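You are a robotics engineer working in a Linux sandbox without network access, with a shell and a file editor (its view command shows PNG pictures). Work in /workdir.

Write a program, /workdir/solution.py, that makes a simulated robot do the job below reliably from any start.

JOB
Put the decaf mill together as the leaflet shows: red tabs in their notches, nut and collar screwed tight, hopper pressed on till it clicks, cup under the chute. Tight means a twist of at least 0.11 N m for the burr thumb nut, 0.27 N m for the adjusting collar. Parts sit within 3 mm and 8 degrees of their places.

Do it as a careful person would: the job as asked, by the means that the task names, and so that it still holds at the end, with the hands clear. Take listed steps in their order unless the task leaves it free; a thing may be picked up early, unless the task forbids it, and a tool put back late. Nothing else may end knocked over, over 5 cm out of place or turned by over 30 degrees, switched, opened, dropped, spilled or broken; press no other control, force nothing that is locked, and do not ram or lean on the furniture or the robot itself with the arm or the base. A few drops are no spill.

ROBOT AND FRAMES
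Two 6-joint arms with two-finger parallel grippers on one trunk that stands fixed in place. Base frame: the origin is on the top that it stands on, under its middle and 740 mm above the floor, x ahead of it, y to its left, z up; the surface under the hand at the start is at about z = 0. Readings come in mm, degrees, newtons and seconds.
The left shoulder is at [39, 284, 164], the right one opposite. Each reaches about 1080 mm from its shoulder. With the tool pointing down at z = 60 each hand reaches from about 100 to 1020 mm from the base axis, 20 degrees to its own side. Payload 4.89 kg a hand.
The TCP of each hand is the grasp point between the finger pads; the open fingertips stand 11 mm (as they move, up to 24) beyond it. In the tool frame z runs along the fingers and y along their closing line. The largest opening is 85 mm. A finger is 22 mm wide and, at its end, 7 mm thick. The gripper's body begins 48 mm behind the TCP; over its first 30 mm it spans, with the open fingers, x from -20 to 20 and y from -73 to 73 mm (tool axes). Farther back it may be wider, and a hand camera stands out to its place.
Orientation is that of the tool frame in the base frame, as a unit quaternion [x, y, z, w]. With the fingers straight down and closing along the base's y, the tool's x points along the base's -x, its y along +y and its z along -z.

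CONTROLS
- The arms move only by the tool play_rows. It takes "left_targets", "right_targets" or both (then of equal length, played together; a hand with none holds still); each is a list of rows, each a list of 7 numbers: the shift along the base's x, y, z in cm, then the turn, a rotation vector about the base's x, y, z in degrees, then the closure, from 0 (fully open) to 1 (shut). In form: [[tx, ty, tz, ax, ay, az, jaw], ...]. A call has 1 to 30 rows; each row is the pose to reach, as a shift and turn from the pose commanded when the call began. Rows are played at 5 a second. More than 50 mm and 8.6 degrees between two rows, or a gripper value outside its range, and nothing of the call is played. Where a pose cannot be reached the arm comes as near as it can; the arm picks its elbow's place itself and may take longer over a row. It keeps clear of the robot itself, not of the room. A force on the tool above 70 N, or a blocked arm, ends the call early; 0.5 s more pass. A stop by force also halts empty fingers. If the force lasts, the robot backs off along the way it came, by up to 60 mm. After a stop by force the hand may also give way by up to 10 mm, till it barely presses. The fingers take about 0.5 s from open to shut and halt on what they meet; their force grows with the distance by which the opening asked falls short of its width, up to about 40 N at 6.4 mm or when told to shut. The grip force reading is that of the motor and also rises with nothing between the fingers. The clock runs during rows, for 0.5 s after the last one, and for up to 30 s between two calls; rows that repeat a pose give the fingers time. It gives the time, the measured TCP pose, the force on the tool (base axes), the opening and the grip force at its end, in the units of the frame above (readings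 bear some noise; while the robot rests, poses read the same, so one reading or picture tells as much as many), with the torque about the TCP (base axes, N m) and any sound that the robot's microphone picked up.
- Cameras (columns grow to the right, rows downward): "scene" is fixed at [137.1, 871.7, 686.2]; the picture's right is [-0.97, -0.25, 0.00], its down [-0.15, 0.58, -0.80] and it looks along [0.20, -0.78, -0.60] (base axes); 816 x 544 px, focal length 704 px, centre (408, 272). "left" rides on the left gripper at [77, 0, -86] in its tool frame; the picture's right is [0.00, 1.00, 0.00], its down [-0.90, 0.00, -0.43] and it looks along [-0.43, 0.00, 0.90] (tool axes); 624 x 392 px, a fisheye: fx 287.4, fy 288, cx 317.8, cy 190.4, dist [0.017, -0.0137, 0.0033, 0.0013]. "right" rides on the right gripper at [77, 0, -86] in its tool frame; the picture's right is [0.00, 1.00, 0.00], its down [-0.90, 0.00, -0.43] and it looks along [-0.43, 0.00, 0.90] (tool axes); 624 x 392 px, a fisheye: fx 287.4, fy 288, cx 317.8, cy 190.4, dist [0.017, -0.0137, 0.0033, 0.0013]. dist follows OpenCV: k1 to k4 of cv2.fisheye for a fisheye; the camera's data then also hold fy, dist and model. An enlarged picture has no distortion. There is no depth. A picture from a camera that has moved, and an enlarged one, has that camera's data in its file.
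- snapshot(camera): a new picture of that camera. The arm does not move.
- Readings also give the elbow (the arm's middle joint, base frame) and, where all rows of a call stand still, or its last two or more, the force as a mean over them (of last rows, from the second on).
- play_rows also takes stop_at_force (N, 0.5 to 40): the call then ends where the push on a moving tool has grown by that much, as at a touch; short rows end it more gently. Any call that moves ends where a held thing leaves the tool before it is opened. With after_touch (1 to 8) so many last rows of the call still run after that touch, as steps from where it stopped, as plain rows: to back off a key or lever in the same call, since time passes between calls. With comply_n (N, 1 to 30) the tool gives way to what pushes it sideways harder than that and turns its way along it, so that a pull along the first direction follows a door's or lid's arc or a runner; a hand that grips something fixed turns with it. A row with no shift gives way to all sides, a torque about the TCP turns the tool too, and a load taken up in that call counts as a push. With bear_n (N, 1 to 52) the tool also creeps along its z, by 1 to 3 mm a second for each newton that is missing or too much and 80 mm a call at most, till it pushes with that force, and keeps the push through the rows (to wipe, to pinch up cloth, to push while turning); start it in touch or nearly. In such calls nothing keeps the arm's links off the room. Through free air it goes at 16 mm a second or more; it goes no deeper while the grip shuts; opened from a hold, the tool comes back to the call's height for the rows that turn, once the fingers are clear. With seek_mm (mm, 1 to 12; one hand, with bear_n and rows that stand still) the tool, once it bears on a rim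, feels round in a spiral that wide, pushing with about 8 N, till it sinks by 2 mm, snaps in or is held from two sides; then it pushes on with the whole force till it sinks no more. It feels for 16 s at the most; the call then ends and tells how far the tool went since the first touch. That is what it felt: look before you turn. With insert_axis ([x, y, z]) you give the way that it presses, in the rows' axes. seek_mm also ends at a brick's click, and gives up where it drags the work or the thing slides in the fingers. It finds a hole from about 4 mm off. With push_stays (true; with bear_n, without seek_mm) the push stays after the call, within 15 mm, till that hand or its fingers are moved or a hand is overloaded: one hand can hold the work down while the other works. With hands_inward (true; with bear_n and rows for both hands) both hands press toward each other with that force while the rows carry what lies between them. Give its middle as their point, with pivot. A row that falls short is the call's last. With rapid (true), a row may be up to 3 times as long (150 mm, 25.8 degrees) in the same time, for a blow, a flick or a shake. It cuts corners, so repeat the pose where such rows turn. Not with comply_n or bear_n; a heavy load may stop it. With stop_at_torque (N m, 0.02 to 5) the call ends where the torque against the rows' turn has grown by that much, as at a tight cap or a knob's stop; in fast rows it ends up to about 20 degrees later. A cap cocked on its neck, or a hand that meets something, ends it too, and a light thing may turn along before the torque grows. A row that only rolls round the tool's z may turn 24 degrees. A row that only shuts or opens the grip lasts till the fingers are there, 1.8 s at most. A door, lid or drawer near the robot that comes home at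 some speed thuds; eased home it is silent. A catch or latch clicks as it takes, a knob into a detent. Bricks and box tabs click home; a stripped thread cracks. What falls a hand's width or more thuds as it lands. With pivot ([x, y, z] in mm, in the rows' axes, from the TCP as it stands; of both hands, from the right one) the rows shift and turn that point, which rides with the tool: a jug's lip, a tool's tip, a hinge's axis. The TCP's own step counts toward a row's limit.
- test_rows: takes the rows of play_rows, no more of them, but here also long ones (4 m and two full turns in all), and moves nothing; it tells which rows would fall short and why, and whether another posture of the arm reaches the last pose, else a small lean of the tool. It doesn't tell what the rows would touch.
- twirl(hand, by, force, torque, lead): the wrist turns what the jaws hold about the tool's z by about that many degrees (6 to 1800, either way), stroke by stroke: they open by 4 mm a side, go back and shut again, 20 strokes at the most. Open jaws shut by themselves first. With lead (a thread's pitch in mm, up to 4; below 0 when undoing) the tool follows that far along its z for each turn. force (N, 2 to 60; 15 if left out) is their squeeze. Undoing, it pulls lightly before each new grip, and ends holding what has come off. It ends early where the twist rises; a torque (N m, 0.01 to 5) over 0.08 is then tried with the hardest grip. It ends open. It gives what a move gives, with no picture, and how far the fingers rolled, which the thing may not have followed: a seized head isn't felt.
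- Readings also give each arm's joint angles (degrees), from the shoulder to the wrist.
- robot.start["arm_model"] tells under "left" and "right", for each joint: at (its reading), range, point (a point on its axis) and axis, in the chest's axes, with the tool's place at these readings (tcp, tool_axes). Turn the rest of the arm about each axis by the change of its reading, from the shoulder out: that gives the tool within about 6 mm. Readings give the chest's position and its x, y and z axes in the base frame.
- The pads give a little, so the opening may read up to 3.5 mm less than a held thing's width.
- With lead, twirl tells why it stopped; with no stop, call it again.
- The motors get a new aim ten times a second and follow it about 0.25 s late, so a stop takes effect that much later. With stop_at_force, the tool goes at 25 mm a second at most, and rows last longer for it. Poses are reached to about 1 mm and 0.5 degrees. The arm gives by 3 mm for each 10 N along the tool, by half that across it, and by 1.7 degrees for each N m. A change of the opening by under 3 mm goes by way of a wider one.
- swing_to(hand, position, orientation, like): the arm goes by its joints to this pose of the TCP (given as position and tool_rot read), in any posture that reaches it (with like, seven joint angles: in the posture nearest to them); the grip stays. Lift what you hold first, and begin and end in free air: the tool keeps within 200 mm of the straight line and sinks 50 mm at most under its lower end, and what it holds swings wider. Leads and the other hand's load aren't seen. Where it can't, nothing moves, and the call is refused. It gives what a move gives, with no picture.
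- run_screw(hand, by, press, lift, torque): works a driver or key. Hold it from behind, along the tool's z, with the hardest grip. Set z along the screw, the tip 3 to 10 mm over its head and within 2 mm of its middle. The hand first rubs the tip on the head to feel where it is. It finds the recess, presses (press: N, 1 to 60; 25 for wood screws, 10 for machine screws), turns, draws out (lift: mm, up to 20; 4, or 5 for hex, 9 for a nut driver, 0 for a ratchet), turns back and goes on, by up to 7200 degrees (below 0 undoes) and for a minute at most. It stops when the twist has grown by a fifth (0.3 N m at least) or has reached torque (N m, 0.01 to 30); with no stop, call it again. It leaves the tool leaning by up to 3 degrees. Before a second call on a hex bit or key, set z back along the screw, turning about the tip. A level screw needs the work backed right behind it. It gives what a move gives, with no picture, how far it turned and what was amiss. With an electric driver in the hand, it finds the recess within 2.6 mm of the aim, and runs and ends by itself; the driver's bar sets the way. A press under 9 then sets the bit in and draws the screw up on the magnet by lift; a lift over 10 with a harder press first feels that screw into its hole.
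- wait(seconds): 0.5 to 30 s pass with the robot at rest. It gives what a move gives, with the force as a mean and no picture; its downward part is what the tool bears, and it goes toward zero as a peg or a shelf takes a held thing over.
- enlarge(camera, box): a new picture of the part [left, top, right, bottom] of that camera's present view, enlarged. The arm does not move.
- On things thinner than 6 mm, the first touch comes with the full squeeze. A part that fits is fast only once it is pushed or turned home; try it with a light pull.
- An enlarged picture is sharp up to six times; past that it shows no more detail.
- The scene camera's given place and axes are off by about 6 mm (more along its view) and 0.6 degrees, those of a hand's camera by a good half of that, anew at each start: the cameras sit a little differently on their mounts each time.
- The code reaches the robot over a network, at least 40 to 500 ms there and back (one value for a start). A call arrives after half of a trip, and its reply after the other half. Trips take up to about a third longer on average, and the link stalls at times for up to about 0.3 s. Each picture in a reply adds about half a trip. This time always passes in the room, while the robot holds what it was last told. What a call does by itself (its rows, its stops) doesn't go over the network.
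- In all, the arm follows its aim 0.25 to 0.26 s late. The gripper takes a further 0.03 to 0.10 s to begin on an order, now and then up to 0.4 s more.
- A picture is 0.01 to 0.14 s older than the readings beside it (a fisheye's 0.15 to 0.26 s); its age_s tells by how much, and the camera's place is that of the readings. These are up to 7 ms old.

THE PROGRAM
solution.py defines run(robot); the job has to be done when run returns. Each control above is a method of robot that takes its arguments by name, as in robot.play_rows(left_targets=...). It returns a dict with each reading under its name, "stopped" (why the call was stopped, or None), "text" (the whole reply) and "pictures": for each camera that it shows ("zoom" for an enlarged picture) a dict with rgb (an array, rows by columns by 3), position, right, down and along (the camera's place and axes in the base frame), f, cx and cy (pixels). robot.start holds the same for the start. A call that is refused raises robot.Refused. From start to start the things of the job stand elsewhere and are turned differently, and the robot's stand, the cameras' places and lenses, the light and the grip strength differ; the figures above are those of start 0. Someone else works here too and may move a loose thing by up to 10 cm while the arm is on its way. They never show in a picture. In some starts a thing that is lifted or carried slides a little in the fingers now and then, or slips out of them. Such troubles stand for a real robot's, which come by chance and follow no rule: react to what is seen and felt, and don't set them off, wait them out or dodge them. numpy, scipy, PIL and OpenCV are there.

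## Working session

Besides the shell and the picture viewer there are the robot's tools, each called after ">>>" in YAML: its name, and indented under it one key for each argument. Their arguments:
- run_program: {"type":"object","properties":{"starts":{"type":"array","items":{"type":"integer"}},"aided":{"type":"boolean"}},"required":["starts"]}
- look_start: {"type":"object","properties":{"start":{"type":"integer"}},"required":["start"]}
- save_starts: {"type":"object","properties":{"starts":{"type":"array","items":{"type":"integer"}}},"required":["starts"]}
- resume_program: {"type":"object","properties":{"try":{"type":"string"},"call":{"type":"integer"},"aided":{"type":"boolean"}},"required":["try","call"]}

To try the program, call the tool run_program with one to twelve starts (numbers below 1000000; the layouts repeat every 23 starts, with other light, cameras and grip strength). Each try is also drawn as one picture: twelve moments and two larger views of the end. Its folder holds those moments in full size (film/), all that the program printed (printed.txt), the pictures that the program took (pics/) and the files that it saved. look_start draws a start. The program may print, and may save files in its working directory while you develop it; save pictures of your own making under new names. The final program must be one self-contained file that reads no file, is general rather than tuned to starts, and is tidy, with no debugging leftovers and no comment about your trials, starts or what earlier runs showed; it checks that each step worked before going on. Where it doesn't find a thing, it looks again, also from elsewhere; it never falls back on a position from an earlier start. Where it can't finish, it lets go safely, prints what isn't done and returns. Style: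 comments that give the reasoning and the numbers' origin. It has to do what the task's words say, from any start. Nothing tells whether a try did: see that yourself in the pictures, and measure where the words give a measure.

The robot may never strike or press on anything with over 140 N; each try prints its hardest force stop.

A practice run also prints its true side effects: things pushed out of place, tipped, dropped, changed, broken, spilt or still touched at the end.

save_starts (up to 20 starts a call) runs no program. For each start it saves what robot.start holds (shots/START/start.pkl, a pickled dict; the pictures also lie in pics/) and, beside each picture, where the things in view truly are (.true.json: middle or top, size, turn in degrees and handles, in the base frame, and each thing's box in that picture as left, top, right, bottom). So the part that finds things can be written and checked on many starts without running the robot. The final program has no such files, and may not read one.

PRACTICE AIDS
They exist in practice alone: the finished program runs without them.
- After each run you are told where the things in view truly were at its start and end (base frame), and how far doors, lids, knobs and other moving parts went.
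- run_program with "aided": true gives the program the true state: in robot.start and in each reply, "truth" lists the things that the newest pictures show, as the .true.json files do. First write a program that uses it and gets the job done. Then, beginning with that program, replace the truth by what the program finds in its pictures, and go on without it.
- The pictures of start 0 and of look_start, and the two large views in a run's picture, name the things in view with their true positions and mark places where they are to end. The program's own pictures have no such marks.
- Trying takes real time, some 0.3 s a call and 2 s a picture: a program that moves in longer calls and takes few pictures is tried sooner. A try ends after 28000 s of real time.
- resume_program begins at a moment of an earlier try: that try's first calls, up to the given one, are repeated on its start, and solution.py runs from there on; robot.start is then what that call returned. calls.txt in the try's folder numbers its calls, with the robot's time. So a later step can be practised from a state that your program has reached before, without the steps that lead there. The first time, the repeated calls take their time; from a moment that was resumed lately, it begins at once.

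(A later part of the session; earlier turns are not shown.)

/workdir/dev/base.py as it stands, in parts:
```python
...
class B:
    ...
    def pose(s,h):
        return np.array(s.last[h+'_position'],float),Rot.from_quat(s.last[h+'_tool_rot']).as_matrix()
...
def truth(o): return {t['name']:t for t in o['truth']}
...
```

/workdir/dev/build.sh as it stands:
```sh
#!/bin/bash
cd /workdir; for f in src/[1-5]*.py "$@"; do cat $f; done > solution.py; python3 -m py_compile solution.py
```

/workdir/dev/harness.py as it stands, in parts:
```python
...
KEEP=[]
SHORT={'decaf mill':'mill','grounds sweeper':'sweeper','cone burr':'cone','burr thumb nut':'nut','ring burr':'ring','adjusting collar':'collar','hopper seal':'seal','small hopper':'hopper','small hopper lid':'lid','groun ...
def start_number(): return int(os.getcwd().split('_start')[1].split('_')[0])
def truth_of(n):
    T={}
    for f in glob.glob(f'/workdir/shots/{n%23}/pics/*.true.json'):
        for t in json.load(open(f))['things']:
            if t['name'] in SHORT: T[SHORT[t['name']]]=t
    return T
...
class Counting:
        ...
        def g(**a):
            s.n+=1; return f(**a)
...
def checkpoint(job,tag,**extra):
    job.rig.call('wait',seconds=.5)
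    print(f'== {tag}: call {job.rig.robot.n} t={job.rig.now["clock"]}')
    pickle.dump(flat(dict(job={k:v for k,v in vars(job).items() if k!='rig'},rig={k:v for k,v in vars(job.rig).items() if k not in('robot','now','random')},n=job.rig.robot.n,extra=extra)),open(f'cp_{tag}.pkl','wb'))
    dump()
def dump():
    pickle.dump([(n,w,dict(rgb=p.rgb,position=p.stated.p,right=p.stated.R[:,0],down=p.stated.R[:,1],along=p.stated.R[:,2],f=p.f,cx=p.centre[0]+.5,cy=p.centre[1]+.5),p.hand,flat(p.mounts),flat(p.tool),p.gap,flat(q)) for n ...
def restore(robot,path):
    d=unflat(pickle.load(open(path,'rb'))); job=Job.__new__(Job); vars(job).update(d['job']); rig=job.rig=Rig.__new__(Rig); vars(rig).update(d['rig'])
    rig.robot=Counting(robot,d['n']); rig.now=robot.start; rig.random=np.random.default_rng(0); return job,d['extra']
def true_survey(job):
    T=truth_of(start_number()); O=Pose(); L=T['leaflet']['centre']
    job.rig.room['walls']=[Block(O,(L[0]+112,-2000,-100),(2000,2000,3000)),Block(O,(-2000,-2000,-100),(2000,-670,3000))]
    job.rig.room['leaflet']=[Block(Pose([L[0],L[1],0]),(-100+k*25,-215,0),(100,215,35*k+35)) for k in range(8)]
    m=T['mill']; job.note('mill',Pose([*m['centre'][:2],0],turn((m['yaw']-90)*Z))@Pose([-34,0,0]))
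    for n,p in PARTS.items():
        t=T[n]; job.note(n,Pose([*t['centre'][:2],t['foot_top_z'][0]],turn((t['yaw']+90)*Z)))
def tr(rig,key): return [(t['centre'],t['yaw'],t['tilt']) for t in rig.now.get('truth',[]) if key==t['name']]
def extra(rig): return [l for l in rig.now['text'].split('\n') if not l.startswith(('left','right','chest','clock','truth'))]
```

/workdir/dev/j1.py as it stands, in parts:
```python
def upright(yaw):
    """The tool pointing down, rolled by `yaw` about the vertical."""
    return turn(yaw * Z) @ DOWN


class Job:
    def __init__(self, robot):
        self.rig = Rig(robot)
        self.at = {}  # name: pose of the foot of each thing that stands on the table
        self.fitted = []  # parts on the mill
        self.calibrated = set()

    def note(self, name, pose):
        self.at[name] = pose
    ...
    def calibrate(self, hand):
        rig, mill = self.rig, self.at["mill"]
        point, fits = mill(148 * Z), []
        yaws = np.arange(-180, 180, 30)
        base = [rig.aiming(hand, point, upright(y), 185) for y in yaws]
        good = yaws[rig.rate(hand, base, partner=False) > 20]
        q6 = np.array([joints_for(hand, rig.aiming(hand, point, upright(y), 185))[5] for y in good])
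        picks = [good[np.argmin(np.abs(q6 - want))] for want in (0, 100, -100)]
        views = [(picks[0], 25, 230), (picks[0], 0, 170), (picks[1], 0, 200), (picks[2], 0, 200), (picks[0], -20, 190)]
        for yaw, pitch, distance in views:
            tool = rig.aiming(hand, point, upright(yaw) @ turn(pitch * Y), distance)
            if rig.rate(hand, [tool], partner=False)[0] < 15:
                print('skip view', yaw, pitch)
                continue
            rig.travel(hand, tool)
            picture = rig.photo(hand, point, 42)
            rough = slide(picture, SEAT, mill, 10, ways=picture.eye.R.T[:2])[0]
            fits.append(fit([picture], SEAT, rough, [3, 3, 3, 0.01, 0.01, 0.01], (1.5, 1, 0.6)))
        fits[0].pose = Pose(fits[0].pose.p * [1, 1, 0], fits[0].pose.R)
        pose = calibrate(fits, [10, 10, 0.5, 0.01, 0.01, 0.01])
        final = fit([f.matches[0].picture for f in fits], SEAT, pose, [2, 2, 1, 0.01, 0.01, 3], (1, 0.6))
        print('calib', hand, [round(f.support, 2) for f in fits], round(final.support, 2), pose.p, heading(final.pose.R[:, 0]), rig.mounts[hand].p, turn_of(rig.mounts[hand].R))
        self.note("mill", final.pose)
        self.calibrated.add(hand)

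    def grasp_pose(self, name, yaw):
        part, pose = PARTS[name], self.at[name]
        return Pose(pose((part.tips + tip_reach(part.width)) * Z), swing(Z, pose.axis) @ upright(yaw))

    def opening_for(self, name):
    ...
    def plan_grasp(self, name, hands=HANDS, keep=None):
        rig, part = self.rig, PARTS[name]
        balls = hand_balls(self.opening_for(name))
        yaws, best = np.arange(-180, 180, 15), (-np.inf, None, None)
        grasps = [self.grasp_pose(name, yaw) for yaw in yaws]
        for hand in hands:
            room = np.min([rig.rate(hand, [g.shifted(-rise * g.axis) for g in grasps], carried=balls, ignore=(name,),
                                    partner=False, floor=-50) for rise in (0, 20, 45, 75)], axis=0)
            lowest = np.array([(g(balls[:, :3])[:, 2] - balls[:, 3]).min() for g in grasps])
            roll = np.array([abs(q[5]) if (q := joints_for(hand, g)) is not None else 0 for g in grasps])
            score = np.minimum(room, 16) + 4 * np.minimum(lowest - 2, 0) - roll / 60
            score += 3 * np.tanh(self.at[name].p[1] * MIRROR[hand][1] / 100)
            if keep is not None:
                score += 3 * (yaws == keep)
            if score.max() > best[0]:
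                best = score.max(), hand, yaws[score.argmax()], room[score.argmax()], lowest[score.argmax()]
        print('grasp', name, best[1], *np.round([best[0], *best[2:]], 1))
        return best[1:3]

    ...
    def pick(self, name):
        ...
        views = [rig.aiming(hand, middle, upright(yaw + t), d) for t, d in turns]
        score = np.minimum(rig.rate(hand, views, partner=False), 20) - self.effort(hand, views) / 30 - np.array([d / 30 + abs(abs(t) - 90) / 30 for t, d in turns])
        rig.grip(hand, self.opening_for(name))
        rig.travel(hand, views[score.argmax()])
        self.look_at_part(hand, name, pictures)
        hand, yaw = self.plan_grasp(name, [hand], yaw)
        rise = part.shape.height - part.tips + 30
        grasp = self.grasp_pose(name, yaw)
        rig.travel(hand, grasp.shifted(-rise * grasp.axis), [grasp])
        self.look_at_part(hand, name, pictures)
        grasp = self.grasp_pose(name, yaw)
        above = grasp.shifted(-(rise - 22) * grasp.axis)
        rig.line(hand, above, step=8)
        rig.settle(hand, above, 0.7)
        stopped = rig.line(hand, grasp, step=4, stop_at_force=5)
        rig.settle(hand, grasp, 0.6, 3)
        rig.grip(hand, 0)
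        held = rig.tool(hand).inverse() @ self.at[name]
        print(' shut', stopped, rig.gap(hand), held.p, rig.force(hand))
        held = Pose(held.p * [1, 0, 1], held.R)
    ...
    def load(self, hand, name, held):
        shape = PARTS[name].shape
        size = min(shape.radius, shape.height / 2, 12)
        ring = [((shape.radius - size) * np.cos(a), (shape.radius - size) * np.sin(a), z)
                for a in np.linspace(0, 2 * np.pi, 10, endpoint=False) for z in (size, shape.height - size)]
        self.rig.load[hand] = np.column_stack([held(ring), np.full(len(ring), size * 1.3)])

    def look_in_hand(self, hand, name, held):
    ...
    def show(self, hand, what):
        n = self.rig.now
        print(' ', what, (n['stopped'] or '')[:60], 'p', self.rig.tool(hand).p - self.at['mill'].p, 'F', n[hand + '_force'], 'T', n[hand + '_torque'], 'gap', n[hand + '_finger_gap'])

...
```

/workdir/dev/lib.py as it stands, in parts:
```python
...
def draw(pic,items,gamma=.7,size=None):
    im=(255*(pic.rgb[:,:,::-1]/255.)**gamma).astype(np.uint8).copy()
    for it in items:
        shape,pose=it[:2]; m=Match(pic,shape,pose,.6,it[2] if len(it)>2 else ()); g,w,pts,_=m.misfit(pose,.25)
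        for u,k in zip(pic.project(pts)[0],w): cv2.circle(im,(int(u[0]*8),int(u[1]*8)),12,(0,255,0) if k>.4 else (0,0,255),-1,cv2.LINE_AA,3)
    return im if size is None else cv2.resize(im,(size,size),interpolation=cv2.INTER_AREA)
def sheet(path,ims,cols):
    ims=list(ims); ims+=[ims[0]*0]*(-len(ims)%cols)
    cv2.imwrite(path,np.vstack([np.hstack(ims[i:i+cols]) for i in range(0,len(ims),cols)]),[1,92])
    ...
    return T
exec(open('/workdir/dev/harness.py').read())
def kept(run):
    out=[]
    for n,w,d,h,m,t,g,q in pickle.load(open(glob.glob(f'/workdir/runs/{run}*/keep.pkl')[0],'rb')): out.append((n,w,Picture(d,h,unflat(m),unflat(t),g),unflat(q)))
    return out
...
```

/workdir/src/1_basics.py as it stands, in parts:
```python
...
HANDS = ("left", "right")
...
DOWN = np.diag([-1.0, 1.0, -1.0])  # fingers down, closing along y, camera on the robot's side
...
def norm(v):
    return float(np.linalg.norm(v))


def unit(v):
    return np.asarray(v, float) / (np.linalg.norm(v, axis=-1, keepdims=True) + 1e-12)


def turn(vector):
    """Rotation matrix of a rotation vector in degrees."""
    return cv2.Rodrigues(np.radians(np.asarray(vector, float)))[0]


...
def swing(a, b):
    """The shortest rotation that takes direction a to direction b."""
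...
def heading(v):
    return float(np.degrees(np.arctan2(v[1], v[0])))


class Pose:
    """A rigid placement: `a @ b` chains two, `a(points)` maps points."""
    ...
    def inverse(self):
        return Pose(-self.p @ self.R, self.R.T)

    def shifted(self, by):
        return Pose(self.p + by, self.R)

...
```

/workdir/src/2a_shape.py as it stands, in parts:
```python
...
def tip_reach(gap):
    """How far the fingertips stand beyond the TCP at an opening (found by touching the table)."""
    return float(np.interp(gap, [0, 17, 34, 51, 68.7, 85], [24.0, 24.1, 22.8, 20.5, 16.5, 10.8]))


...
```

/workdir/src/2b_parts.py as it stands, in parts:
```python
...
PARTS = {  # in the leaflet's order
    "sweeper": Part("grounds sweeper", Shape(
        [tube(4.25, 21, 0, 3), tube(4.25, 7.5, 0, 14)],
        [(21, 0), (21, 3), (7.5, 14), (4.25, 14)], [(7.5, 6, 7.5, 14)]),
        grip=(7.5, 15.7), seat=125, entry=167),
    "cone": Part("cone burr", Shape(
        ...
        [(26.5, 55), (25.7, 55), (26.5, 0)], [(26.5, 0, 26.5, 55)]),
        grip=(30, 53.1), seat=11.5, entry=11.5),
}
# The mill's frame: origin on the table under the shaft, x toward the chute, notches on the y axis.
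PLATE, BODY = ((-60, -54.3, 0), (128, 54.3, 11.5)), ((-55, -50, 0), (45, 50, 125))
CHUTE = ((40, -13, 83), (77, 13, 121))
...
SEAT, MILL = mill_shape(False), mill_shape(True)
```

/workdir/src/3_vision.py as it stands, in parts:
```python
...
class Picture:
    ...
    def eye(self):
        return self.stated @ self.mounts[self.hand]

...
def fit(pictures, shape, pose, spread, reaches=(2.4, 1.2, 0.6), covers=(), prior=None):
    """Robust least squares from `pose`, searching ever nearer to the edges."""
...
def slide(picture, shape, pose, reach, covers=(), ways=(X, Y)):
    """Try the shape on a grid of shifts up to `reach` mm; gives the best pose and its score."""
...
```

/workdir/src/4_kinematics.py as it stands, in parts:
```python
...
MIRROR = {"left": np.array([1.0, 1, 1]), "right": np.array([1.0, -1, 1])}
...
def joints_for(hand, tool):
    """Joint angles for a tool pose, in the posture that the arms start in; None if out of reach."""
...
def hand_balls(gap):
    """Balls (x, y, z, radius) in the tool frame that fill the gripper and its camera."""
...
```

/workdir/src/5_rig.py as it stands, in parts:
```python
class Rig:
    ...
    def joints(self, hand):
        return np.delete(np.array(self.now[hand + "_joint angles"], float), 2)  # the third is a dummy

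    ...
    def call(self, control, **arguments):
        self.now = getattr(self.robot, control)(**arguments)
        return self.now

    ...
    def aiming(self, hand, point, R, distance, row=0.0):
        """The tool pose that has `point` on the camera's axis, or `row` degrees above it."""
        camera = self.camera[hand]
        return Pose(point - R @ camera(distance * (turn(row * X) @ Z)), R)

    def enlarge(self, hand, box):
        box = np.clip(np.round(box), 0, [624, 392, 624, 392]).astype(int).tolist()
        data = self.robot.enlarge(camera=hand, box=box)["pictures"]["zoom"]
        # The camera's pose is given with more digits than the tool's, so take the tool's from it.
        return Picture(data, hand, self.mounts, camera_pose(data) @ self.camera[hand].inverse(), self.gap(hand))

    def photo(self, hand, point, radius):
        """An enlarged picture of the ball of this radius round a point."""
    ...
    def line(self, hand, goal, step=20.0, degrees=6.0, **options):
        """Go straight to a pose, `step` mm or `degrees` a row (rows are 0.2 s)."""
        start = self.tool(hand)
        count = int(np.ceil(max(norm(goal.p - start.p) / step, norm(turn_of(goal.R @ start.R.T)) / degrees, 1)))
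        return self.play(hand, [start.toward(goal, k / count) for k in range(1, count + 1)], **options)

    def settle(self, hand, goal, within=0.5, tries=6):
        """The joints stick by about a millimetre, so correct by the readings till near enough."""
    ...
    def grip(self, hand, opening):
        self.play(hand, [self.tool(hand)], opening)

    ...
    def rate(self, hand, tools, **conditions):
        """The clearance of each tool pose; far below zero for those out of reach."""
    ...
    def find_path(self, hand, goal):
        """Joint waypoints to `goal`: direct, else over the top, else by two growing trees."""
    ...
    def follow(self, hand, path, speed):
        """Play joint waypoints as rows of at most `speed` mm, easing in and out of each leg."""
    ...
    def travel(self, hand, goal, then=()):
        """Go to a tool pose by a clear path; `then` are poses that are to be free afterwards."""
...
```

```bash
cd /workdir && python3 - <<'E'
s=open('/workdir/dev/j1.py').read()
s=s.replace("""        return Pose(pose((part.tips + tip_reach(part.width)) * Z), swing(Z, pose.axis) @ upright(yaw))
""","""        R = swing(Z, pose.axis) @ upright(yaw) @ turn(-LEAN.get(name, 0) * Y)
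        return Pose(pose((part.tips + 10) * Z) - R[:, 2] * (tip_reach(part.width) - 10), R)
""").replace("class Job:","LEAN={'cup':18}\nclass Job:")
s=s.replace("g.shifted(-rise * g.axis)","g.shifted(rise * self.at[name].axis)").replace("grasp.shifted(-rise * grasp.axis)","grasp.shifted(rise * self.at[name].axis)").replace("grasp.shifted(-(rise - 22) * grasp.axis)","grasp.shifted((rise - 22) * self.at[name].axis)")
open('/workdir/dev/j1.py','w').write(s)
E
cat > dev/r1.py <<'E'
def run(robot):
    job,x=restore(robot,'/workdir/runs/018_start14/cp_lid.pkl'); rig=job.rig
    try:
        rig.mounts['right']=Pose(); job.note('mill',Pose([382.7,-7.5,0],turn(167.7*Z)))
        hand,held=job.pick('cup'); mill=job.at['mill']
        spin=-heading(held.inverse().R[:,0]); print(held.p,held.axis)
        tool=lambda x,z: mill@Pose((x,0,z),turn(spin*Z))@held.inverse()
        print(rig.rate(hand,[tool(*a) for a in ((115,80),(115,15),(80.5,14))],partner=False,carried=hand_balls(61)))
        rig.travel(hand,tool(125,70),[tool(80,14)]); held=job.look_in_hand(hand,'cup',held)
        rig.line(hand,tool(115,15),step=10); job.show(hand,'low'); print(tr(rig,'grounds cup'))
        rig.line(hand,tool(80.5,15),step=4,stop_at_force=5); job.show(hand,'in'); print(tr(rig,'grounds cup'))
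        rig.settle(hand,tool(80.5,15)); rig.line(hand,tool(80.5,8),step=2,stop_at_force=3); job.show(hand,'down'); print(tr(rig,'grounds cup'),(mill.inverse()@rig.tool(hand)@held).p,mill((80.5,0,0)))
        rig.grip(hand,63); rig.load[hand]=np.zeros((0,4)); rig.line(hand,tool(110,40),step=8); rig.line(hand,tool(140,110),step=15)
        job.fitted.append('cup'); job.note('mill',mill); checkpoint(job,'cup'); print(tr(rig,'grounds cup'))
        p=np.array([250,-100,420.]); d=turn(-40*Z)@turn(30*Y)@X
        def best(h,z,rolls):
            tools=[Pose(p-110*z,swing(Z,d)@(np.eye(3) if h=='left' else turn(180*X))@turn(r*Z)) for r in rolls]
            c=rig.rate(h,tools,partner=False); print(c); return tools[c.argmax()]
        A,B=best('left',d,(0,180)),best('right',-d,(90,270))
        rig.grip('left',18); rig.grip('right',30); rig.travel('right',B); rig.follow('left',rig.find_path('left',joints_for('left',A)),42)
        rig.line('left',Pose(p-24*d,A.R),step=15)
        for gapp in (40,20,10,5,2):
            s=rig.line('right',Pose(p+(23+gapp)*d,B.R),step=5,stop_at_force=8); print(gapp,s,(rig.tool('right').p-rig.tool('left').p)@d-47,extra(rig))
        rig.grip('left',45); rig.grip('right',45)
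        for gapp in (-5,-15,-25):
            s=rig.line('right',Pose(p+(23+gapp)*d,B.R),step=5,stop_at_force=8); print(gapp,s,(rig.tool('right').p-rig.tool('left').p)@d-47,extra(rig))
        KEEP.append(('nut','ho',rig.photo('right',p,70),Pose(p)))
    finally: dump()
E
dev/build.sh dev/j1.py dev/harness.py dev/r1.py
```

```text
(no output)
```

>>> resume_program:
  try: "018_start14"
  call: 262
  aided: true

```text
start 14: the program ran to its end; ended at 715 s after 37 calls; force stops 0; side effects: none; picture: runs/019_start14/film.png
truly, at the start (base frame, mm): decaf mill middle [350.0, 0.0, 84.0], turned -102.0 degrees; grounds sweeper middle [141.0, 50.0, 7.0], turned 11.0 degrees; cone burr middle [323.0, 204.0, 17.0], turned 83.0 degrees; ring burr middle [295.0, 263.0, 26.0], turned -176.0 degrees; hopper seal middle [314.0, -130.0, 13.0], turned -35.0 degrees; small hopper lid middle [157.0, -158.0, 14.0], turned 135.0 degrees; grounds cup middle [310.0, -226.0, 36.0], turned 73.0 degrees; burr thumb nut middle [307.0, 101.0, 7.0], turned -101.0 degrees; adjusting collar middle [391.0, 260.0, 17.0], turned -94.0 degrees; small hopper middle [153.0, -36.0, 36.0], turned -94.0 degrees; mill leaflet middle [601.0, 329.0, 133.0], turned -90.0 degrees; mill fittings board middle [340.0, -200.0, 4.0], turned -90.0 degrees; mill parts board middle [340.0, 220.0, 4.0], turned -90.0 degrees
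truly, at the end (base frame, mm): decaf mill middle [349.0, 0.0, 84.0], turned -102.0 degrees; cone burr middle [383.0, -7.0, 148.0], turned 89.0 degrees; ring burr middle [383.0, -7.0, 149.0], turned 78.0 degrees; hopper seal middle [382.0, -7.0, 151.0], turned -25.0 degrees; small hopper lid middle [383.0, -8.0, 235.0], turned 124.0 degrees; grounds cup middle [303.0, 10.0, 42.0], turned 61.0 degrees; burr thumb nut middle [382.0, -7.0, 164.0], turned -71.0 degrees; adjusting collar middle [382.0, -7.0, 138.0], turned -139.0 degrees; small hopper middle [382.0, -7.0, 192.0], turned -114.0 degrees; mill fittings board middle [340.0, -200.0, 4.0], turned -90.0 degrees
grasp cup right 18.7 0.0 26.1 38.7
 look cup [ 309.72 -228.2     6.19] 0.4 sup 0.64
grasp cup right 21.7 0.0 23.6 36.9
 look cup [ 309.46 -226.77    3.48] 0.5 sup 0.53
 shut None 53.2 [12.44  0.16 48.14] [0.4 1.4 0. ]
[12.44  0.   48.14] [-0.31 -0.   -0.95]
[32.5  33.1   7.62]
 in hand cup [12.44  0.   48.14] -> [12.01 -0.11 48.18] [-0.31 -0.01 -0.95] sup 0.63 gap 53.2
  low  p [-115.4   26.4   66.3] F [0.0, -0.5, -1.3] T [0.0, -0.01, -0.04] gap 53.2
[([270.0, 18.0, 49.0], 61.0, 1)]
  in  p [-80.9  18.9  63.3] F [0.3, -0.4, -0.7] T [-0.01, -0.03, -0.01] gap 53.2
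[([304.0, 11.0, 46.0], 61.0, 1)]
  down stopped in row 4 (right hand): the force on the tool changed p [-83.1  18.4  59.3] F [-0.8, 0.7, 0.6] T [0.01, -0.02, 0.03] gap 53.2
[([302.0, 10.0, 42.0], 61.0, 0)] [81.69 -0.03  9.76] [304.05   9.65   0.  ]
== cup: call 282 t=679.3
[([303.0, 10.0, 42.0], 61.0, 0)]
[56.86 69.45]
[82.64 82.64]
40 None 41.346507010204576 []
20 None 21.464506112099713 []
10 None 10.78889201928537 []
5 None 6.440316691297362 []
2 None 1.8480405844285173 []
-5 None -2.9032743368342366 []
-15 None -13.487409766503013 []
-25 None -23.31336749367008 []
```

```bash
cd /workdir && head -12 runs/019_start14/printed.txt | cut -c1-220
```

```text
grasp cup right 18.7 0.0 26.1 38.7
 look cup [ 309.72 -228.2     6.19] 0.4 sup 0.64
grasp cup right 21.7 0.0 23.6 36.9
 look cup [ 309.46 -226.77    3.48] 0.5 sup 0.53
 shut None 53.2 [12.44  0.16 48.14] [0.4 1.4 0. ]
[12.44  0.   48.14] [-0.31 -0.   -0.95]
[32.5  33.1   7.62]
 in hand cup [12.44  0.   48.14] -> [12.01 -0.11 48.18] [-0.31 -0.01 -0.95] sup 0.63 gap 53.2
  low  p [-115.4   26.4   66.3] F [0.0, -0.5, -1.3] T [0.0, -0.01, -0.04] gap 53.2
[([270.0, 18.0, 49.0], 61.0, 1)]
  in  p [-80.9  18.9  63.3] F [0.3, -0.4, -0.7] T [-0.01, -0.03, -0.01] gap 53.2
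[([304.0, 11.0, 46.0], 61.0, 1)]
```

```bash
cd /workdir
sed -i 's/seat=11.5, entry=11.5/seat=14, entry=14/; s/(128, 54.3, 11.5)/(128, 54.3, 14)/' src/2b_parts.py
cat > dev/r1.py <<'E'
def run(robot):
    job=Job(Counting(robot)); rig=job.rig; true_survey(job); T=truth_of(start_number())
    T={SHORT[t['name']]:t for t in rig.call('wait',seconds=.5)['truth'] if t['name'] in SHORT}
    try:
        for h,(x,y,t) in (('left',(440,170,-5)),('right',(440,-170,-5)),('right',(300,-170,20)),('left',(300,170,20))):
            rig.travel(h,Pose((x,y,380),turn(t*Y)@DOWN))
            for box in ((98,0,338,240),(298,0,538,240)): KEEP.append(('survey',{k:rig.joints(k).tolist() for k in HANDS},rig.enlarge(h,box),Pose()))
        pickle.dump(T,open('truth.pkl','wb'))
        for h in HANDS: job.calibrate(h)
        for name,part in PARTS.items():
            middle=np.array(T[name]['centre']); job.note(name,Pose(middle-Z*part.shape.height/2))
            best=None
            for h in HANDS:
                yaws=np.arange(-180,180,30); V=[rig.aiming(h,middle,upright(y),200) for y in yaws]; c=rig.rate(h,V,partner=False)
                q6=np.array([joints_for(h,v)[5] if k>0 else 0 for v,k in zip(V,c)])
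                ok=c>15; s=ok.sum()+2*np.sign(middle[1])*MIRROR[h][1]
                if best is None or s>best[0]: best=s,h,[V[i] for i in np.argsort(q6) if ok[i] and abs(q6[i])<130]
            _,h,V=best
            for v in ([V[0],V[len(V)//2],V[-1]] if len(V)>2 else V):
                try: rig.travel(h,v)
                except Trouble as e: print(name,e); continue
                KEEP.append((name,'table',rig.photo(h,middle,np.hypot(part.shape.radius,part.shape.height/2)+12),job.at[name]))
    finally: dump()
E
python3 - <<'E'
s=open('/workdir/dev/j1.py').read()
s=s.replace("""        self.note("mill", final.pose)
""","""        self.note("mill", final.pose)
        KEEP.extend(('mill', 'calib', f.matches[0].picture, final.pose) for f in fits)
""")
open('/workdir/dev/j1.py','w').write(s)
s=open('/workdir/dev/harness.py').read()
s=s.replace("        t=T[n]; job.note(n,","        if n not in T: continue\n        t=T[n]; job.note(n,")
open('/workdir/dev/harness.py','w').write(s)
E
dev/build.sh dev/j1.py dev/harness.py dev/r1.py
```

```text
(no output)
```

>>> run_program:
  starts: [0,4,5,6,10,12,17,22]
  aided: true

```text
start 0: the program ran to its end; ended at 196 s after 90 calls; force stops 0; side effects: none; picture: runs/020_start0/film.png
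truly, at the start (base frame, mm): decaf mill middle [324.0, 3.0, 84.0], turned -92.0 degrees; grounds sweeper middle [179.0, 43.0, 7.0], turned 26.0 degrees; cone burr middle [475.0, -1.0, 9.0], turned 179.0 degrees; ring burr middle [262.0, 344.0, 23.0], turned -69.0 degrees; hopper seal middle [222.0, -146.0, 13.0], turned 176.0 degrees; small hopper lid middle [538.0, -98.0, 14.0], turned -64.0 degrees; grounds cup middle [359.0, -170.0, 36.0], turned 172.0 degrees; burr thumb nut middle [346.0, 317.0, 15.0], turned -89.0 degrees; adjusting collar middle [410.0, 335.0, 15.0], turned -180.0 degrees; small hopper middle [480.0, -249.0, 41.0], turned -48.0 degrees; mill leaflet middle [612.0, 332.0, 133.0], turned -91.0 degrees; mill parts board middle [340.0, 220.0, 4.0], turned -90.0 degrees; mill fittings board middle [338.0, -177.0, 4.0], turned -89.0 degrees
truly, at the end (base frame, mm): decaf mill middle [324.0, 3.0, 84.0], turned -92.0 degrees; grounds sweeper middle [179.0, 43.0, 7.0], turned 26.0 degrees; cone burr middle [475.0, -1.0, 9.0], turned 179.0 degrees; ring burr middle [262.0, 344.0, 23.0], turned -69.0 degrees; hopper seal middle [222.0, -146.0, 13.0], turned 176.0 degrees; small hopper lid middle [538.0, -98.0, 14.0], turned -64.0 degrees; grounds cup middle [359.0, -170.0, 36.0], turned 172.0 degrees; burr thumb nut middle [346.0, 317.0, 15.0], turned -89.0 degrees; adjusting collar middle [410.0, 335.0, 15.0], turned -180.0 degrees; small hopper middle [480.0, -249.0, 41.0], turned -48.0 degrees; mill fittings board middle [338.0, -177.0, 4.0], turned -89.0 degrees; mill parts board middle [340.0, 220.0, 4.0], turned -90.0 degrees; mill leaflet middle [612.0, 332.0, 133.0], turned -91.0 degrees; green t-shirt middle [253.0, 633.0, 44.0]
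calib left [0.82, 0.64, 0.63, 0.61, 0.53] 0.61 [358.51   2.57   0.21] 177.5787498358831 [-0.72  2.89 -2.78] [-0.17  0.35 -0.22]
calib right [0.83, 0.56, 0.69, 0.74, 0.53] 0.62 [359.3    2.47  -0.8 ] 177.74318729473478 [ 2.2  -0.68 -0.91] [-0.05 -0.28  0.42]

start 4: the program ran to its end; ended at 195 s after 92 calls; force stops 0; side effects: none; picture: runs/020_start4/film.png
truly, at the start (base frame, mm): decaf mill middle [531.0, -10.0, 84.0], turned 97.0 degrees; grounds sweeper middle [289.0, 61.0, 7.0], turned -2.0 degrees; cone burr middle [389.0, 290.0, 17.0], turned -31.0 degrees; ring burr middle [406.0, 143.0, 26.0], turned 94.0 degrees; hopper seal middle [477.0, -138.0, 10.0], turned -66.0 degrees; small hopper lid middle [293.0, -356.0, 14.0], turned -34.0 degrees; grounds cup middle [299.0, -41.0, 28.0], turned 15.0 degrees; burr thumb nut middle [227.0, -83.0, 7.0], turned 14.0 degrees; adjusting collar middle [265.0, 158.0, 17.0], turned -133.0 degrees; small hopper middle [427.0, -287.0, 44.0], turned -53.0 degrees; mill leaflet middle [594.0, 360.0, 133.0], turned -90.0 degrees; mill fittings board middle [340.0, -204.0, 4.0], turned -89.0 degrees; mill parts board middle [345.0, 226.0, 4.0], turned -91.0 degrees
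truly, at the end (base frame, mm): decaf mill middle [531.0, -10.0, 84.0], turned 97.0 degrees; grounds sweeper middle [289.0, 61.0, 7.0], turned -2.0 degrees; cone burr middle [389.0, 290.0, 17.0], turned -31.0 degrees; ring burr middle [406.0, 143.0, 26.0], turned 94.0 degrees; hopper seal middle [477.0, -138.0, 10.0], turned -66.0 degrees; small hopper lid middle [293.0, -356.0, 14.0], turned -34.0 degrees; grounds cup middle [299.0, -41.0, 28.0], turned 15.0 degrees; burr thumb nut middle [227.0, -83.0, 7.0], turned 14.0 degrees; adjusting collar middle [265.0, 158.0, 17.0], turned -133.0 degrees; small hopper middle [427.0, -287.0, 44.0], turned -53.0 degrees; mill fittings board middle [340.0, -204.0, 4.0], turned -89.0 degrees; mill parts board middle [345.0, 226.0, 4.0], turned -91.0 degrees
calib left [0.79, 0.64, 0.65, 0.69, 0.53] 0.6 [497.57 -13.8   -0.2 ] 7.228068626682951 [ 1.24 -2.22 -2.08] [-0.23  0.27 -0.35]
calib right [0.48, 0.43, 0.4, 0.43, 0.35] 0.3 [498.33 -15.23   0.6 ] 6.723886491295406 [-3.88 15.61  0.65] [2.71 0.2  0.33]

start 5: the program ran to its end; ended at 206 s after 97 calls; force stops 0; side effects: none; picture: runs/020_start5/film.png
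truly, at the start (base frame, mm): decaf mill middle [340.0, 10.0, 84.0], turned -90.0 degrees; grounds sweeper middle [208.0, 170.0, 13.0], turned -170.0 degrees; cone burr middle [418.0, 116.0, 15.0], turned -14.0 degrees; ring burr middle [293.0, 290.0, 26.0], turned -89.0 degrees; hopper seal middle [191.0, 6.0, 5.0], turned 49.0 degrees; small hopper lid middle [246.0, -252.0, 22.0], turned -39.0 degrees; grounds cup middle [495.0, -16.0, 28.0], turned -67.0 degrees; burr thumb nut middle [255.0, 233.0, 15.0], turned -8.0 degrees; adjusting collar middle [441.0, 227.0, 17.0], turned -12.0 degrees; small hopper middle [456.0, -295.0, 44.0], turned 101.0 degrees; mill leaflet middle [604.0, 289.0, 133.0], turned -90.0 degrees; mill parts board middle [338.0, 223.0, 4.0], turned -88.0 degrees; mill fittings board middle [348.0, -203.0, 4.0], turned -95.0 degrees
truly, at the end (base frame, mm): decaf mill middle [340.0, 10.0, 84.0], turned -90.0 degrees; grounds sweeper middle [208.0, 170.0, 13.0], turned -170.0 degrees; cone burr middle [418.0, 116.0, 15.0], turned -14.0 degrees; ring burr middle [293.0, 290.0, 26.0], turned -89.0 degrees; hopper seal middle [191.0, 6.0, 5.0], turned 49.0 degrees; small hopper lid middle [246.0, -252.0, 22.0], turned -39.0 degrees; grounds cup middle [495.0, -16.0, 28.0], turned -67.0 degrees; burr thumb nut middle [255.0, 233.0, 15.0], turned -8.0 degrees; adjusting collar middle [441.0, 227.0, 17.0], turned -12.0 degrees; small hopper middle [456.0, -295.0, 44.0], turned 101.0 degrees; mill fittings board middle [348.0, -203.0, 4.0], turned -95.0 degrees; mill parts board middle [338.0, 223.0, 4.0], turned -88.0 degrees; mill leaflet middle [604.0, 289.0, 133.0], turned -90.0 degrees
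calib left [0.81, 0.64, 0.65, 0.74, 0.52] 0.66 [374.24  10.38  -0.36] -179.7662394235387 [-0.53  2.38  0.85] [-0.08  0.25 -0.03]
calib right [0.83, 0.61, 0.73, 0.76, 0.57] 0.66 [374.87   9.74   0.55] -179.8879841772334 [-1.7   0.8   0.89] [-0.35 -0.2   0.28]

start 6: the program ran to its end; ended at 201 s after 93 calls; force stops 0; side effects: none; picture: runs/020_start6/film.png
truly, at the start (base frame, mm): decaf mill middle [207.0, 10.0, 84.0], turned -100.0 degrees; grounds sweeper middle [59.0, 275.0, 7.0], turned 22.0 degrees; cone burr middle [352.0, 241.0, 17.0], turned -143.0 degrees; ring burr middle [129.0, 130.0, 26.0], turned 90.0 degrees; hopper seal middle [380.0, -91.0, 9.0], turned -115.0 degrees; small hopper lid middle [105.0, -252.0, 20.0], turned -79.0 degrees; grounds cup middle [217.0, -137.0, 36.0], turned 144.0 degrees; burr thumb nut middle [211.0, 300.0, 15.0], turned 26.0 degrees; adjusting collar middle [251.0, 231.0, 17.0], turned 6.0 degrees; small hopper middle [260.0, -258.0, 44.0], turned -170.0 degrees; mill leaflet middle [510.0, 256.0, 133.0], turned -89.0 degrees; mill fittings board middle [240.0, -200.0, 4.0], turned -90.0 degrees
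truly, at the end (base frame, mm): decaf mill middle [207.0, 10.0, 84.0], turned -100.0 degrees; grounds sweeper middle [59.0, 275.0, 7.0], turned 22.0 degrees; cone burr middle [352.0, 241.0, 17.0], turned -143.0 degrees; ring burr middle [129.0, 130.0, 26.0], turned 90.0 degrees; hopper seal middle [380.0, -91.0, 9.0], turned -115.0 degrees; small hopper lid middle [105.0, -252.0, 20.0], turned -79.0 degrees; grounds cup middle [217.0, -137.0, 36.0], turned 144.0 degrees; burr thumb nut middle [211.0, 300.0, 15.0], turned 26.0 degrees; adjusting collar middle [251.0, 231.0, 17.0], turned 6.0 degrees; small hopper middle [260.0, -258.0, 44.0], turned -170.0 degrees; mill fittings board middle [240.0, -200.0, 4.0], turned -90.0 degrees; mill parts board middle [240.0, 220.0, 4.0], turned -90.0 degrees
calib left [0.86, 0.67, 0.65, 0.72, 0.6] 0.5 [240.38   3.42  -1.03] 170.87872633068835 [-1.52 -2.89 -0.63] [-0.28  0.31 -0.09]
calib right [0.83, 0.42, 0.47, 0.45, 0.54] 0.32 [240.36   5.63   1.55] 170.7952899434796 [2.96 7.5  1.29] [ 0.63 -0.18 -0.15]
sweeper the right arm did not get where it was sent (None)
sweeper the left arm cannot get out of the way
sweeper the left arm cannot get out of the way

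start 10: the program ran to its end; ended at 235 s after 101 calls; force stops 0; side effects: none; picture: runs/020_start10/film.png
truly, at the start (base frame, mm): decaf mill middle [340.0, -22.0, 84.0], turned -87.0 degrees; grounds sweeper middle [198.0, -36.0, 7.0], turned -90.0 degrees; cone burr middle [394.0, 286.0, 14.0], turned 139.0 degrees; ring burr middle [225.0, 326.0, 18.0], turned -111.0 degrees; hopper seal middle [411.0, -305.0, 13.0], turned 95.0 degrees; small hopper lid middle [219.0, -389.0, 18.0], turned 76.0 degrees; grounds cup middle [486.0, -167.0, 32.0], turned 45.0 degrees; burr thumb nut middle [185.0, -168.0, 7.0], turned 116.0 degrees; adjusting collar middle [116.0, 160.0, 9.0], turned 61.0 degrees; small hopper middle [374.0, -202.0, 44.0], turned -58.0 degrees; mill fittings board middle [340.0, -250.0, 4.0], turned -90.0 degrees; mill leaflet middle [612.0, 272.0, 133.0], turned -92.0 degrees; mill parts board middle [340.0, 170.0, 4.0], turned -90.0 degrees
truly, at the end (base frame, mm): decaf mill middle [340.0, -22.0, 84.0], turned -87.0 degrees; grounds sweeper middle [198.0, -36.0, 7.0], turned -90.0 degrees; cone burr middle [394.0, 286.0, 14.0], turned 139.0 degrees; ring burr middle [225.0, 326.0, 18.0], turned -111.0 degrees; hopper seal middle [411.0, -305.0, 13.0], turned 95.0 degrees; small hopper lid middle [219.0, -389.0, 18.0], turned 76.0 degrees; grounds cup middle [486.0, -167.0, 32.0], turned 45.0 degrees; burr thumb nut middle [185.0, -168.0, 7.0], turned 116.0 degrees; adjusting collar middle [116.0, 160.0, 9.0], turned 61.0 degrees; small hopper middle [374.0, -202.0, 44.0], turned -58.0 degrees; mill fittings board middle [340.0, -250.0, 4.0], turned -90.0 degrees; mill parts board middle [340.0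, 170.0, 4.0], turned -90.0 degrees; mill leaflet middle [612.0, 272.0, 133.0], turned -92.0 degrees
calib left [0.85, 0.7, 0.67, 0.6, 0.55] 0.65 [374.17 -20.45   0.15] -176.50840729151903 [ 0.01  1.86 -1.2 ] [ 0.03  0.3  -0.02]
calib right [0.82, 0.63, 0.68, 0.61, 0.54] 0.6 [374.13 -19.85  -0.46] -176.93409553912556 [ 1.12 -3.   -1.53] [ 0.15 -0.23 -0.15]
lid the left arm did not get where it was sent (None)

start 12: the program ran to its end; ended at 212 s after 100 calls; force stops 0; side effects: none; picture: runs/020_start12/film.png
truly, at the start (base frame, mm): decaf mill middle [274.0, -3.0, 84.0], turned 97.0 degrees; grounds sweeper middle [149.0, 299.0, 15.0], turned 141.0 degrees; cone burr middle [252.0, 199.0, 17.0], turned -77.0 degrees; ring burr middle [12.0, 208.0, 18.0], turned 78.0 degrees; hopper seal middle [138.0, -125.0, 13.0], turned -87.0 degrees; small hopper lid middle [121.0, -255.0, 20.0], turned 42.0 degrees; grounds cup middle [292.0, -171.0, 36.0], turned -109.0 degrees; burr thumb nut middle [102.0, 53.0, 7.0], turned 66.0 degrees; adjusting collar middle [247.0, 315.0, 17.0], turned -75.0 degrees; small hopper middle [328.0, -314.0, 41.0], turned 155.0 degrees; mill leaflet middle [518.0, 268.0, 133.0], turned -90.0 degrees
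truly, at the end (base frame, mm): decaf mill middle [274.0, -3.0, 84.0], turned 97.0 degrees; grounds sweeper middle [149.0, 299.0, 15.0], turned 141.0 degrees; cone burr middle [252.0, 199.0, 17.0], turned -77.0 degrees; ring burr middle [12.0, 208.0, 18.0], turned 78.0 degrees; hopper seal middle [138.0, -125.0, 13.0], turned -87.0 degrees; small hopper lid middle [121.0, -255.0, 20.0], turned 42.0 degrees; grounds cup middle [292.0, -171.0, 36.0], turned -109.0 degrees; burr thumb nut middle [102.0, 53.0, 7.0], turned 66.0 degrees; adjusting collar middle [247.0, 315.0, 17.0], turned -75.0 degrees; small hopper middle [328.0, -314.0, 41.0], turned 155.0 degrees; mill fittings board middle [250.0, -197.0, 4.0], turned -87.0 degrees; mill parts board middle [240.0, 220.0, 4.0], turned -90.0 degrees
calib left [0.79, 0.68, 0.64, 0.72, 0.57] 0.65 [240.71  -7.41   1.27] 7.883383431887977 [-1.38  3.27 -2.87] [ 0.13  0.73 -0.44]
calib right [0.83, 0.68, 0.71, 0.75, 0.57] 0.68 [239.23  -6.71   0.46] 7.009832639421244 [-2.28  2.22  1.79] [-0.02 -0.22  0.14]
collar the left arm did not get where it was sent (None)

start 17: the program ran to its end; ended at 191 s after 94 calls; force stops 0; side effects: none; picture: runs/020_start17/film.png
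truly, at the start (base frame, mm): decaf mill middle [286.0, 1.0, 84.0], turned -100.0 degrees; grounds sweeper middle [95.0, -44.0, 7.0], turned 24.0 degrees; cone burr middle [266.0, 338.0, 13.0], turned -149.0 degrees; ring burr middle [107.0, 155.0, 24.0], turned 114.0 degrees; hopper seal middle [103.0, -154.0, 10.0], turned 24.0 degrees; small hopper lid middle [168.0, -253.0, 22.0], turned -176.0 degrees; grounds cup middle [186.0, -357.0, 28.0], turned -153.0 degrees; burr thumb nut middle [307.0, 206.0, 15.0], turned -86.0 degrees; adjusting collar middle [173.0, 295.0, 17.0], turned 83.0 degrees; small hopper middle [366.0, -297.0, 42.0], turned -149.0 degrees; mill leaflet middle [512.0, 297.0, 133.0], turned -88.0 degrees
truly, at the end (base frame, mm): decaf mill middle [286.0, 1.0, 84.0], turned -100.0 degrees; grounds sweeper middle [95.0, -44.0, 7.0], turned 24.0 degrees; cone burr middle [266.0, 338.0, 13.0], turned -149.0 degrees; ring burr middle [107.0, 155.0, 24.0], turned 114.0 degrees; hopper seal middle [103.0, -154.0, 10.0], turned 24.0 degrees; small hopper lid middle [168.0, -253.0, 22.0], turned -176.0 degrees; grounds cup middle [186.0, -357.0, 28.0], turned -153.0 degrees; burr thumb nut middle [307.0, 206.0, 15.0], turned -86.0 degrees; adjusting collar middle [173.0, 295.0, 17.0], turned 83.0 degrees; small hopper middle [366.0, -297.0, 42.0], turned -149.0 degrees; mill fittings board middle [243.0, -207.0, 4.0], turned -89.0 degrees
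calib left [0.82, 0.63, 0.65, 0.74, 0.56] 0.65 [320.36  -4.65   0.54] 169.60832002746986 [-0.2  -1.67  3.63] [ 0.37  0.46 -0.2 ]
calib right [0.85, 0.64, 0.68, 0.76, 0.56] 0.65 [321.05  -6.05   0.37] 169.36266285029308 [-0.72 -1.74  1.97] [-0.14 -0.04 -0.  ]
cup the left arm did not get where it was sent (None)

start 22: the program ran to its end; ended at 194 s after 96 calls; force stops 0; side effects: none; picture: runs/020_start22/film.png
truly, at the start (base frame, mm): decaf mill middle [345.0, 47.0, 84.0], turned -89.0 degrees; grounds sweeper middle [409.0, 339.0, 15.0], turned 98.0 degrees; cone burr middle [394.0, 155.0, 14.0], turned -114.0 degrees; ring burr middle [228.0, 335.0, 26.0], turned -131.0 degrees; hopper seal middle [433.0, -253.0, 13.0], turned 111.0 degrees; small hopper lid middle [317.0, -241.0, 22.0], turned -113.0 degrees; grounds cup middle [361.0, -98.0, 36.0], turned -15.0 degrees; burr thumb nut middle [438.0, 233.0, 15.0], turned 75.0 degrees; adjusting collar middle [239.0, 435.0, 9.0], turned -75.0 degrees; small hopper middle [178.0, 2.0, 36.0], turned 89.0 degrees; mill leaflet middle [596.0, 329.0, 133.0], turned -93.0 degrees; mill parts board middle [340.0, 270.0, 4.0], turned -90.0 degrees; mill fittings board middle [340.0, -150.0, 4.0], turned -90.0 degrees
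truly, at the end (base frame, mm): decaf mill middle [345.0, 47.0, 84.0], turned -89.0 degrees; grounds sweeper middle [409.0, 339.0, 15.0], turned 98.0 degrees; cone burr middle [394.0, 155.0, 14.0], turned -114.0 degrees; ring burr middle [228.0, 335.0, 26.0], turned -131.0 degrees; hopper seal middle [433.0, -253.0, 13.0], turned 111.0 degrees; small hopper lid middle [317.0, -241.0, 22.0], turned -113.0 degrees; grounds cup middle [361.0, -98.0, 36.0], turned -15.0 degrees; burr thumb nut middle [438.0, 233.0, 15.0], turned 75.0 degrees; adjusting collar middle [239.0, 435.0, 9.0], turned -75.0 degrees; small hopper middle [178.0, 2.0, 36.0], turned 89.0 degrees; mill fittings board middle [340.0, -150.0, 4.0], turned -90.0 degrees; mill parts board middle [340.0, 270.0, 4.0], turned -90.0 degrees
calib left [0.51, 0.35, 0.33, 0.43, 0.3] 0.28 [379.79  48.02  -1.66] -179.74118491973556 [-6.24  5.44  3.72] [ 0.74  1.35 -1.36]
calib right [0.55, 0.35, 0.42, 0.45, 0.31] 0.32 [380.86  47.62  -0.26] -179.92755049470625 [ 0.08  7.33 -1.4 ] [ 1.3  -0.72  0.99]
```

```bash
cd /workdir; du -sh runs; df -h . | tail -1
```

```text
826M	runs
/dev/vda        252G  2.3G   79G   3% /
```

```bash
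cd /workdir && python3 - <<'E'
exec(open('/workdir/dev/lib.py').read())
ims=[]
for run,h in (('020_start4','right'),('020_start6','right'),('020_start22','left')):
    for n,w,p,q in kept(run):
        if w=='calib' and p.hand==h: ims.append(draw(p,[(SEAT,q)],size=300))
sheet('view/a.jpg',ims,5)
E
```

```text
(no output)
```

View /workdir/view/a.jpg

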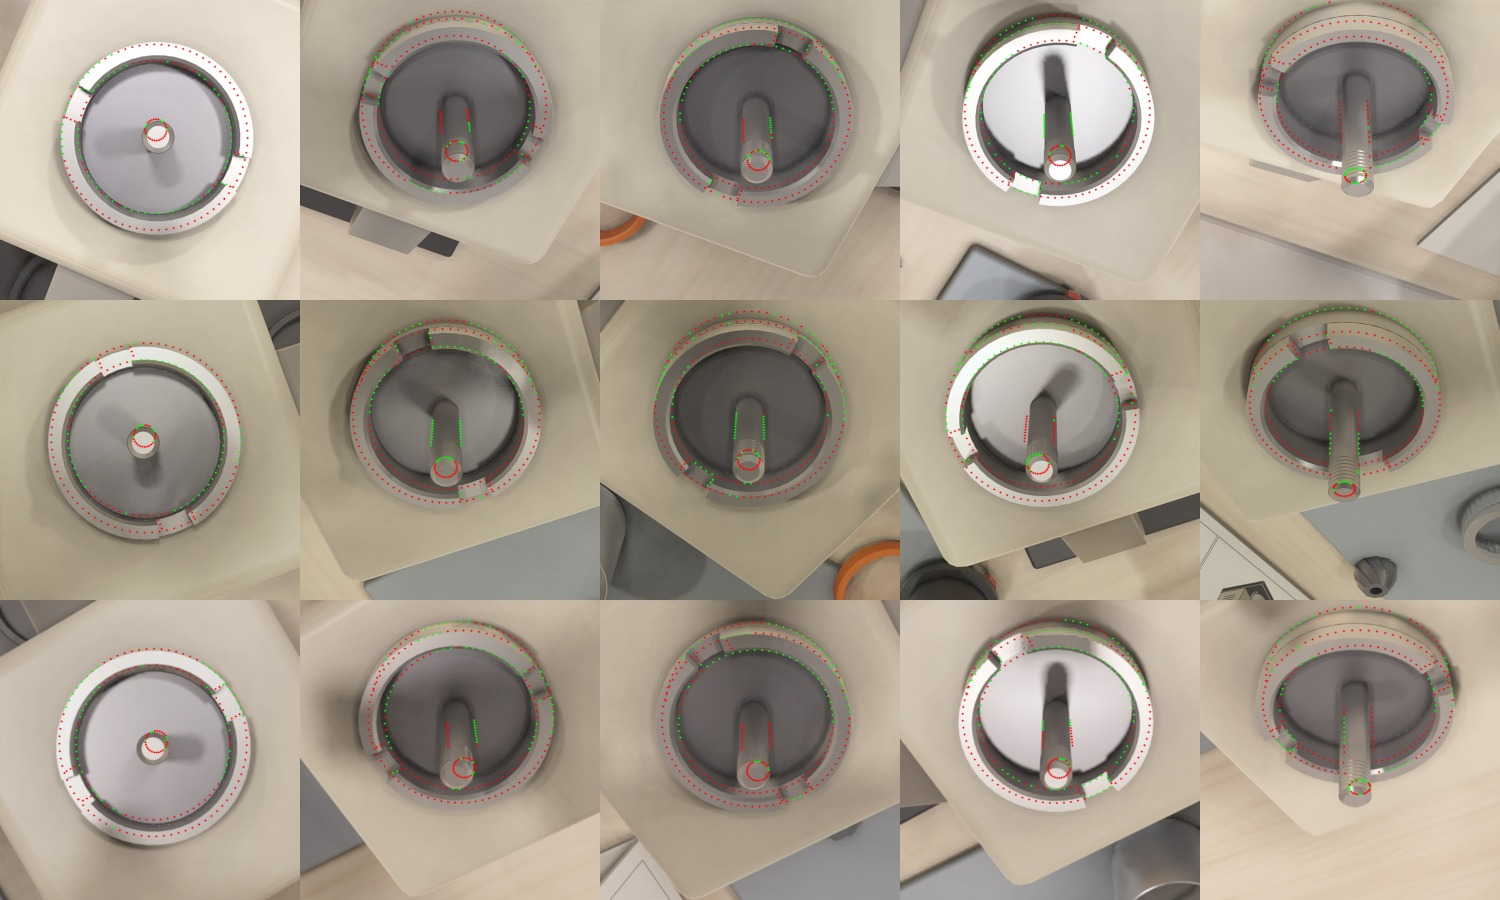

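```bash
cd /workdir && cat > dev/c1.py <<'E'
exec(open('/workdir/dev/lib.py').read())
for s in (0,4,5,6,10,12,17,22):
    K=kept(f'020_start{s}'); T=pickle.load(open(f'runs/020_start{s}/truth.pkl','rb')); m=T['mill']
    mill=Pose([*m['centre'][:2],0],turn((m['yaw']-90)*Z))@Pose([-34,0,0]); mounts={h:Pose() for h in HANDS}
    for h in HANDS:
        fits=[];out=[]
        for n,w,p,q in K:
            if w=='calib' and p.hand==h:
                p.mounts=mounts; ray=unit(mill(140*Z)-p.eye.p); F=[]
                for d in range(-15,16,5):
                    r=slide(p,SEAT,mill.shifted(d*ray),10,ways=p.eye.R.T[:2])[0]
                    F.append(fit([p],SEAT,r,[5,5,5,.01,.01,.01],(1.5,1,.6)))
                f=max(F,key=lambda f:f.support); fits.append(f); D=norm(mill(140*Z)-p.eye.p)
                out.append(f"{D:.0f}:{(f.pose.p-mill.p)@ray:5.1f}({f.support:.2f})")
        print(s,h[0],*out)
E
python3 dev/c1.py
```

```text
0 l 237:  3.3(0.83) 179:  4.2(0.67) 207:  4.5(0.65) 207:  3.3(0.75) 195:  5.2(0.53)
0 r 238:  1.1(0.83) 179:  2.2(0.57) 209:  3.0(0.69) 208:  1.1(0.74) 195:  1.7(0.53)
4 l 238:  2.5(0.79) 178:  2.2(0.64) 207:  2.4(0.65) 207:  2.2(0.70) 196:  1.7(0.53)
4 r 238: -9.0(0.82) 179: -8.0(0.62) 207: -7.1(0.70) 208: -8.6(0.75) 196: -7.1(0.58)
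5 l 238: -0.6(0.81) 178: -0.4(0.64) 207:  0.1(0.65) 207: -0.5(0.74) 196: -1.2(0.52)
5 r 236: -1.1(0.82) 179: -1.6(0.61) 206: -1.2(0.73) 208: -2.1(0.76) 196: -0.5(0.57)
6 l 237:  1.3(0.86) 176:  1.4(0.67) 207:  1.4(0.65) 206:  1.5(0.72) 196:  2.4(0.60)
6 r 237: -6.9(0.83) 176: -6.3(0.65) 207: -5.9(0.70) 206: -5.9(0.77) 195: -6.6(0.56)
10 l 236:  1.3(0.85) 178:  1.9(0.70) 208:  2.2(0.67) 206:  2.2(0.69) 196:  1.2(0.56)
10 r 238:  2.5(0.83) 177:  2.7(0.64) 208:  2.7(0.69) 207:  2.8(0.71) 196:  3.9(0.56)
12 l 237:  0.9(0.80) 177:  2.0(0.68) 208:  2.0(0.64) 207:  2.0(0.72) 195:  2.8(0.58)
12 r 238: -2.8(0.83) 178: -2.4(0.69) 207: -2.0(0.71) 208: -2.0(0.75) 196: -2.6(0.57)
17 l 238: -4.4(0.82) 176: -4.6(0.64) 208: -3.7(0.65) 207: -4.6(0.74) 196: -4.2(0.56)
17 r 239: -2.9(0.85) 178: -2.3(0.64) 207: -1.2(0.68) 210: -3.3(0.75) 196: -0.4(0.57)
22 l 239:-10.4(0.74) 178: -9.8(0.59) 207: -9.4(0.62) 208: -9.9(0.70) 196:-10.9(0.50)
22 r 236: -7.7(0.76) 177: -7.6(0.60) 207: -6.7(0.66) 207: -8.7(0.72) 194: -7.2(0.55)
```

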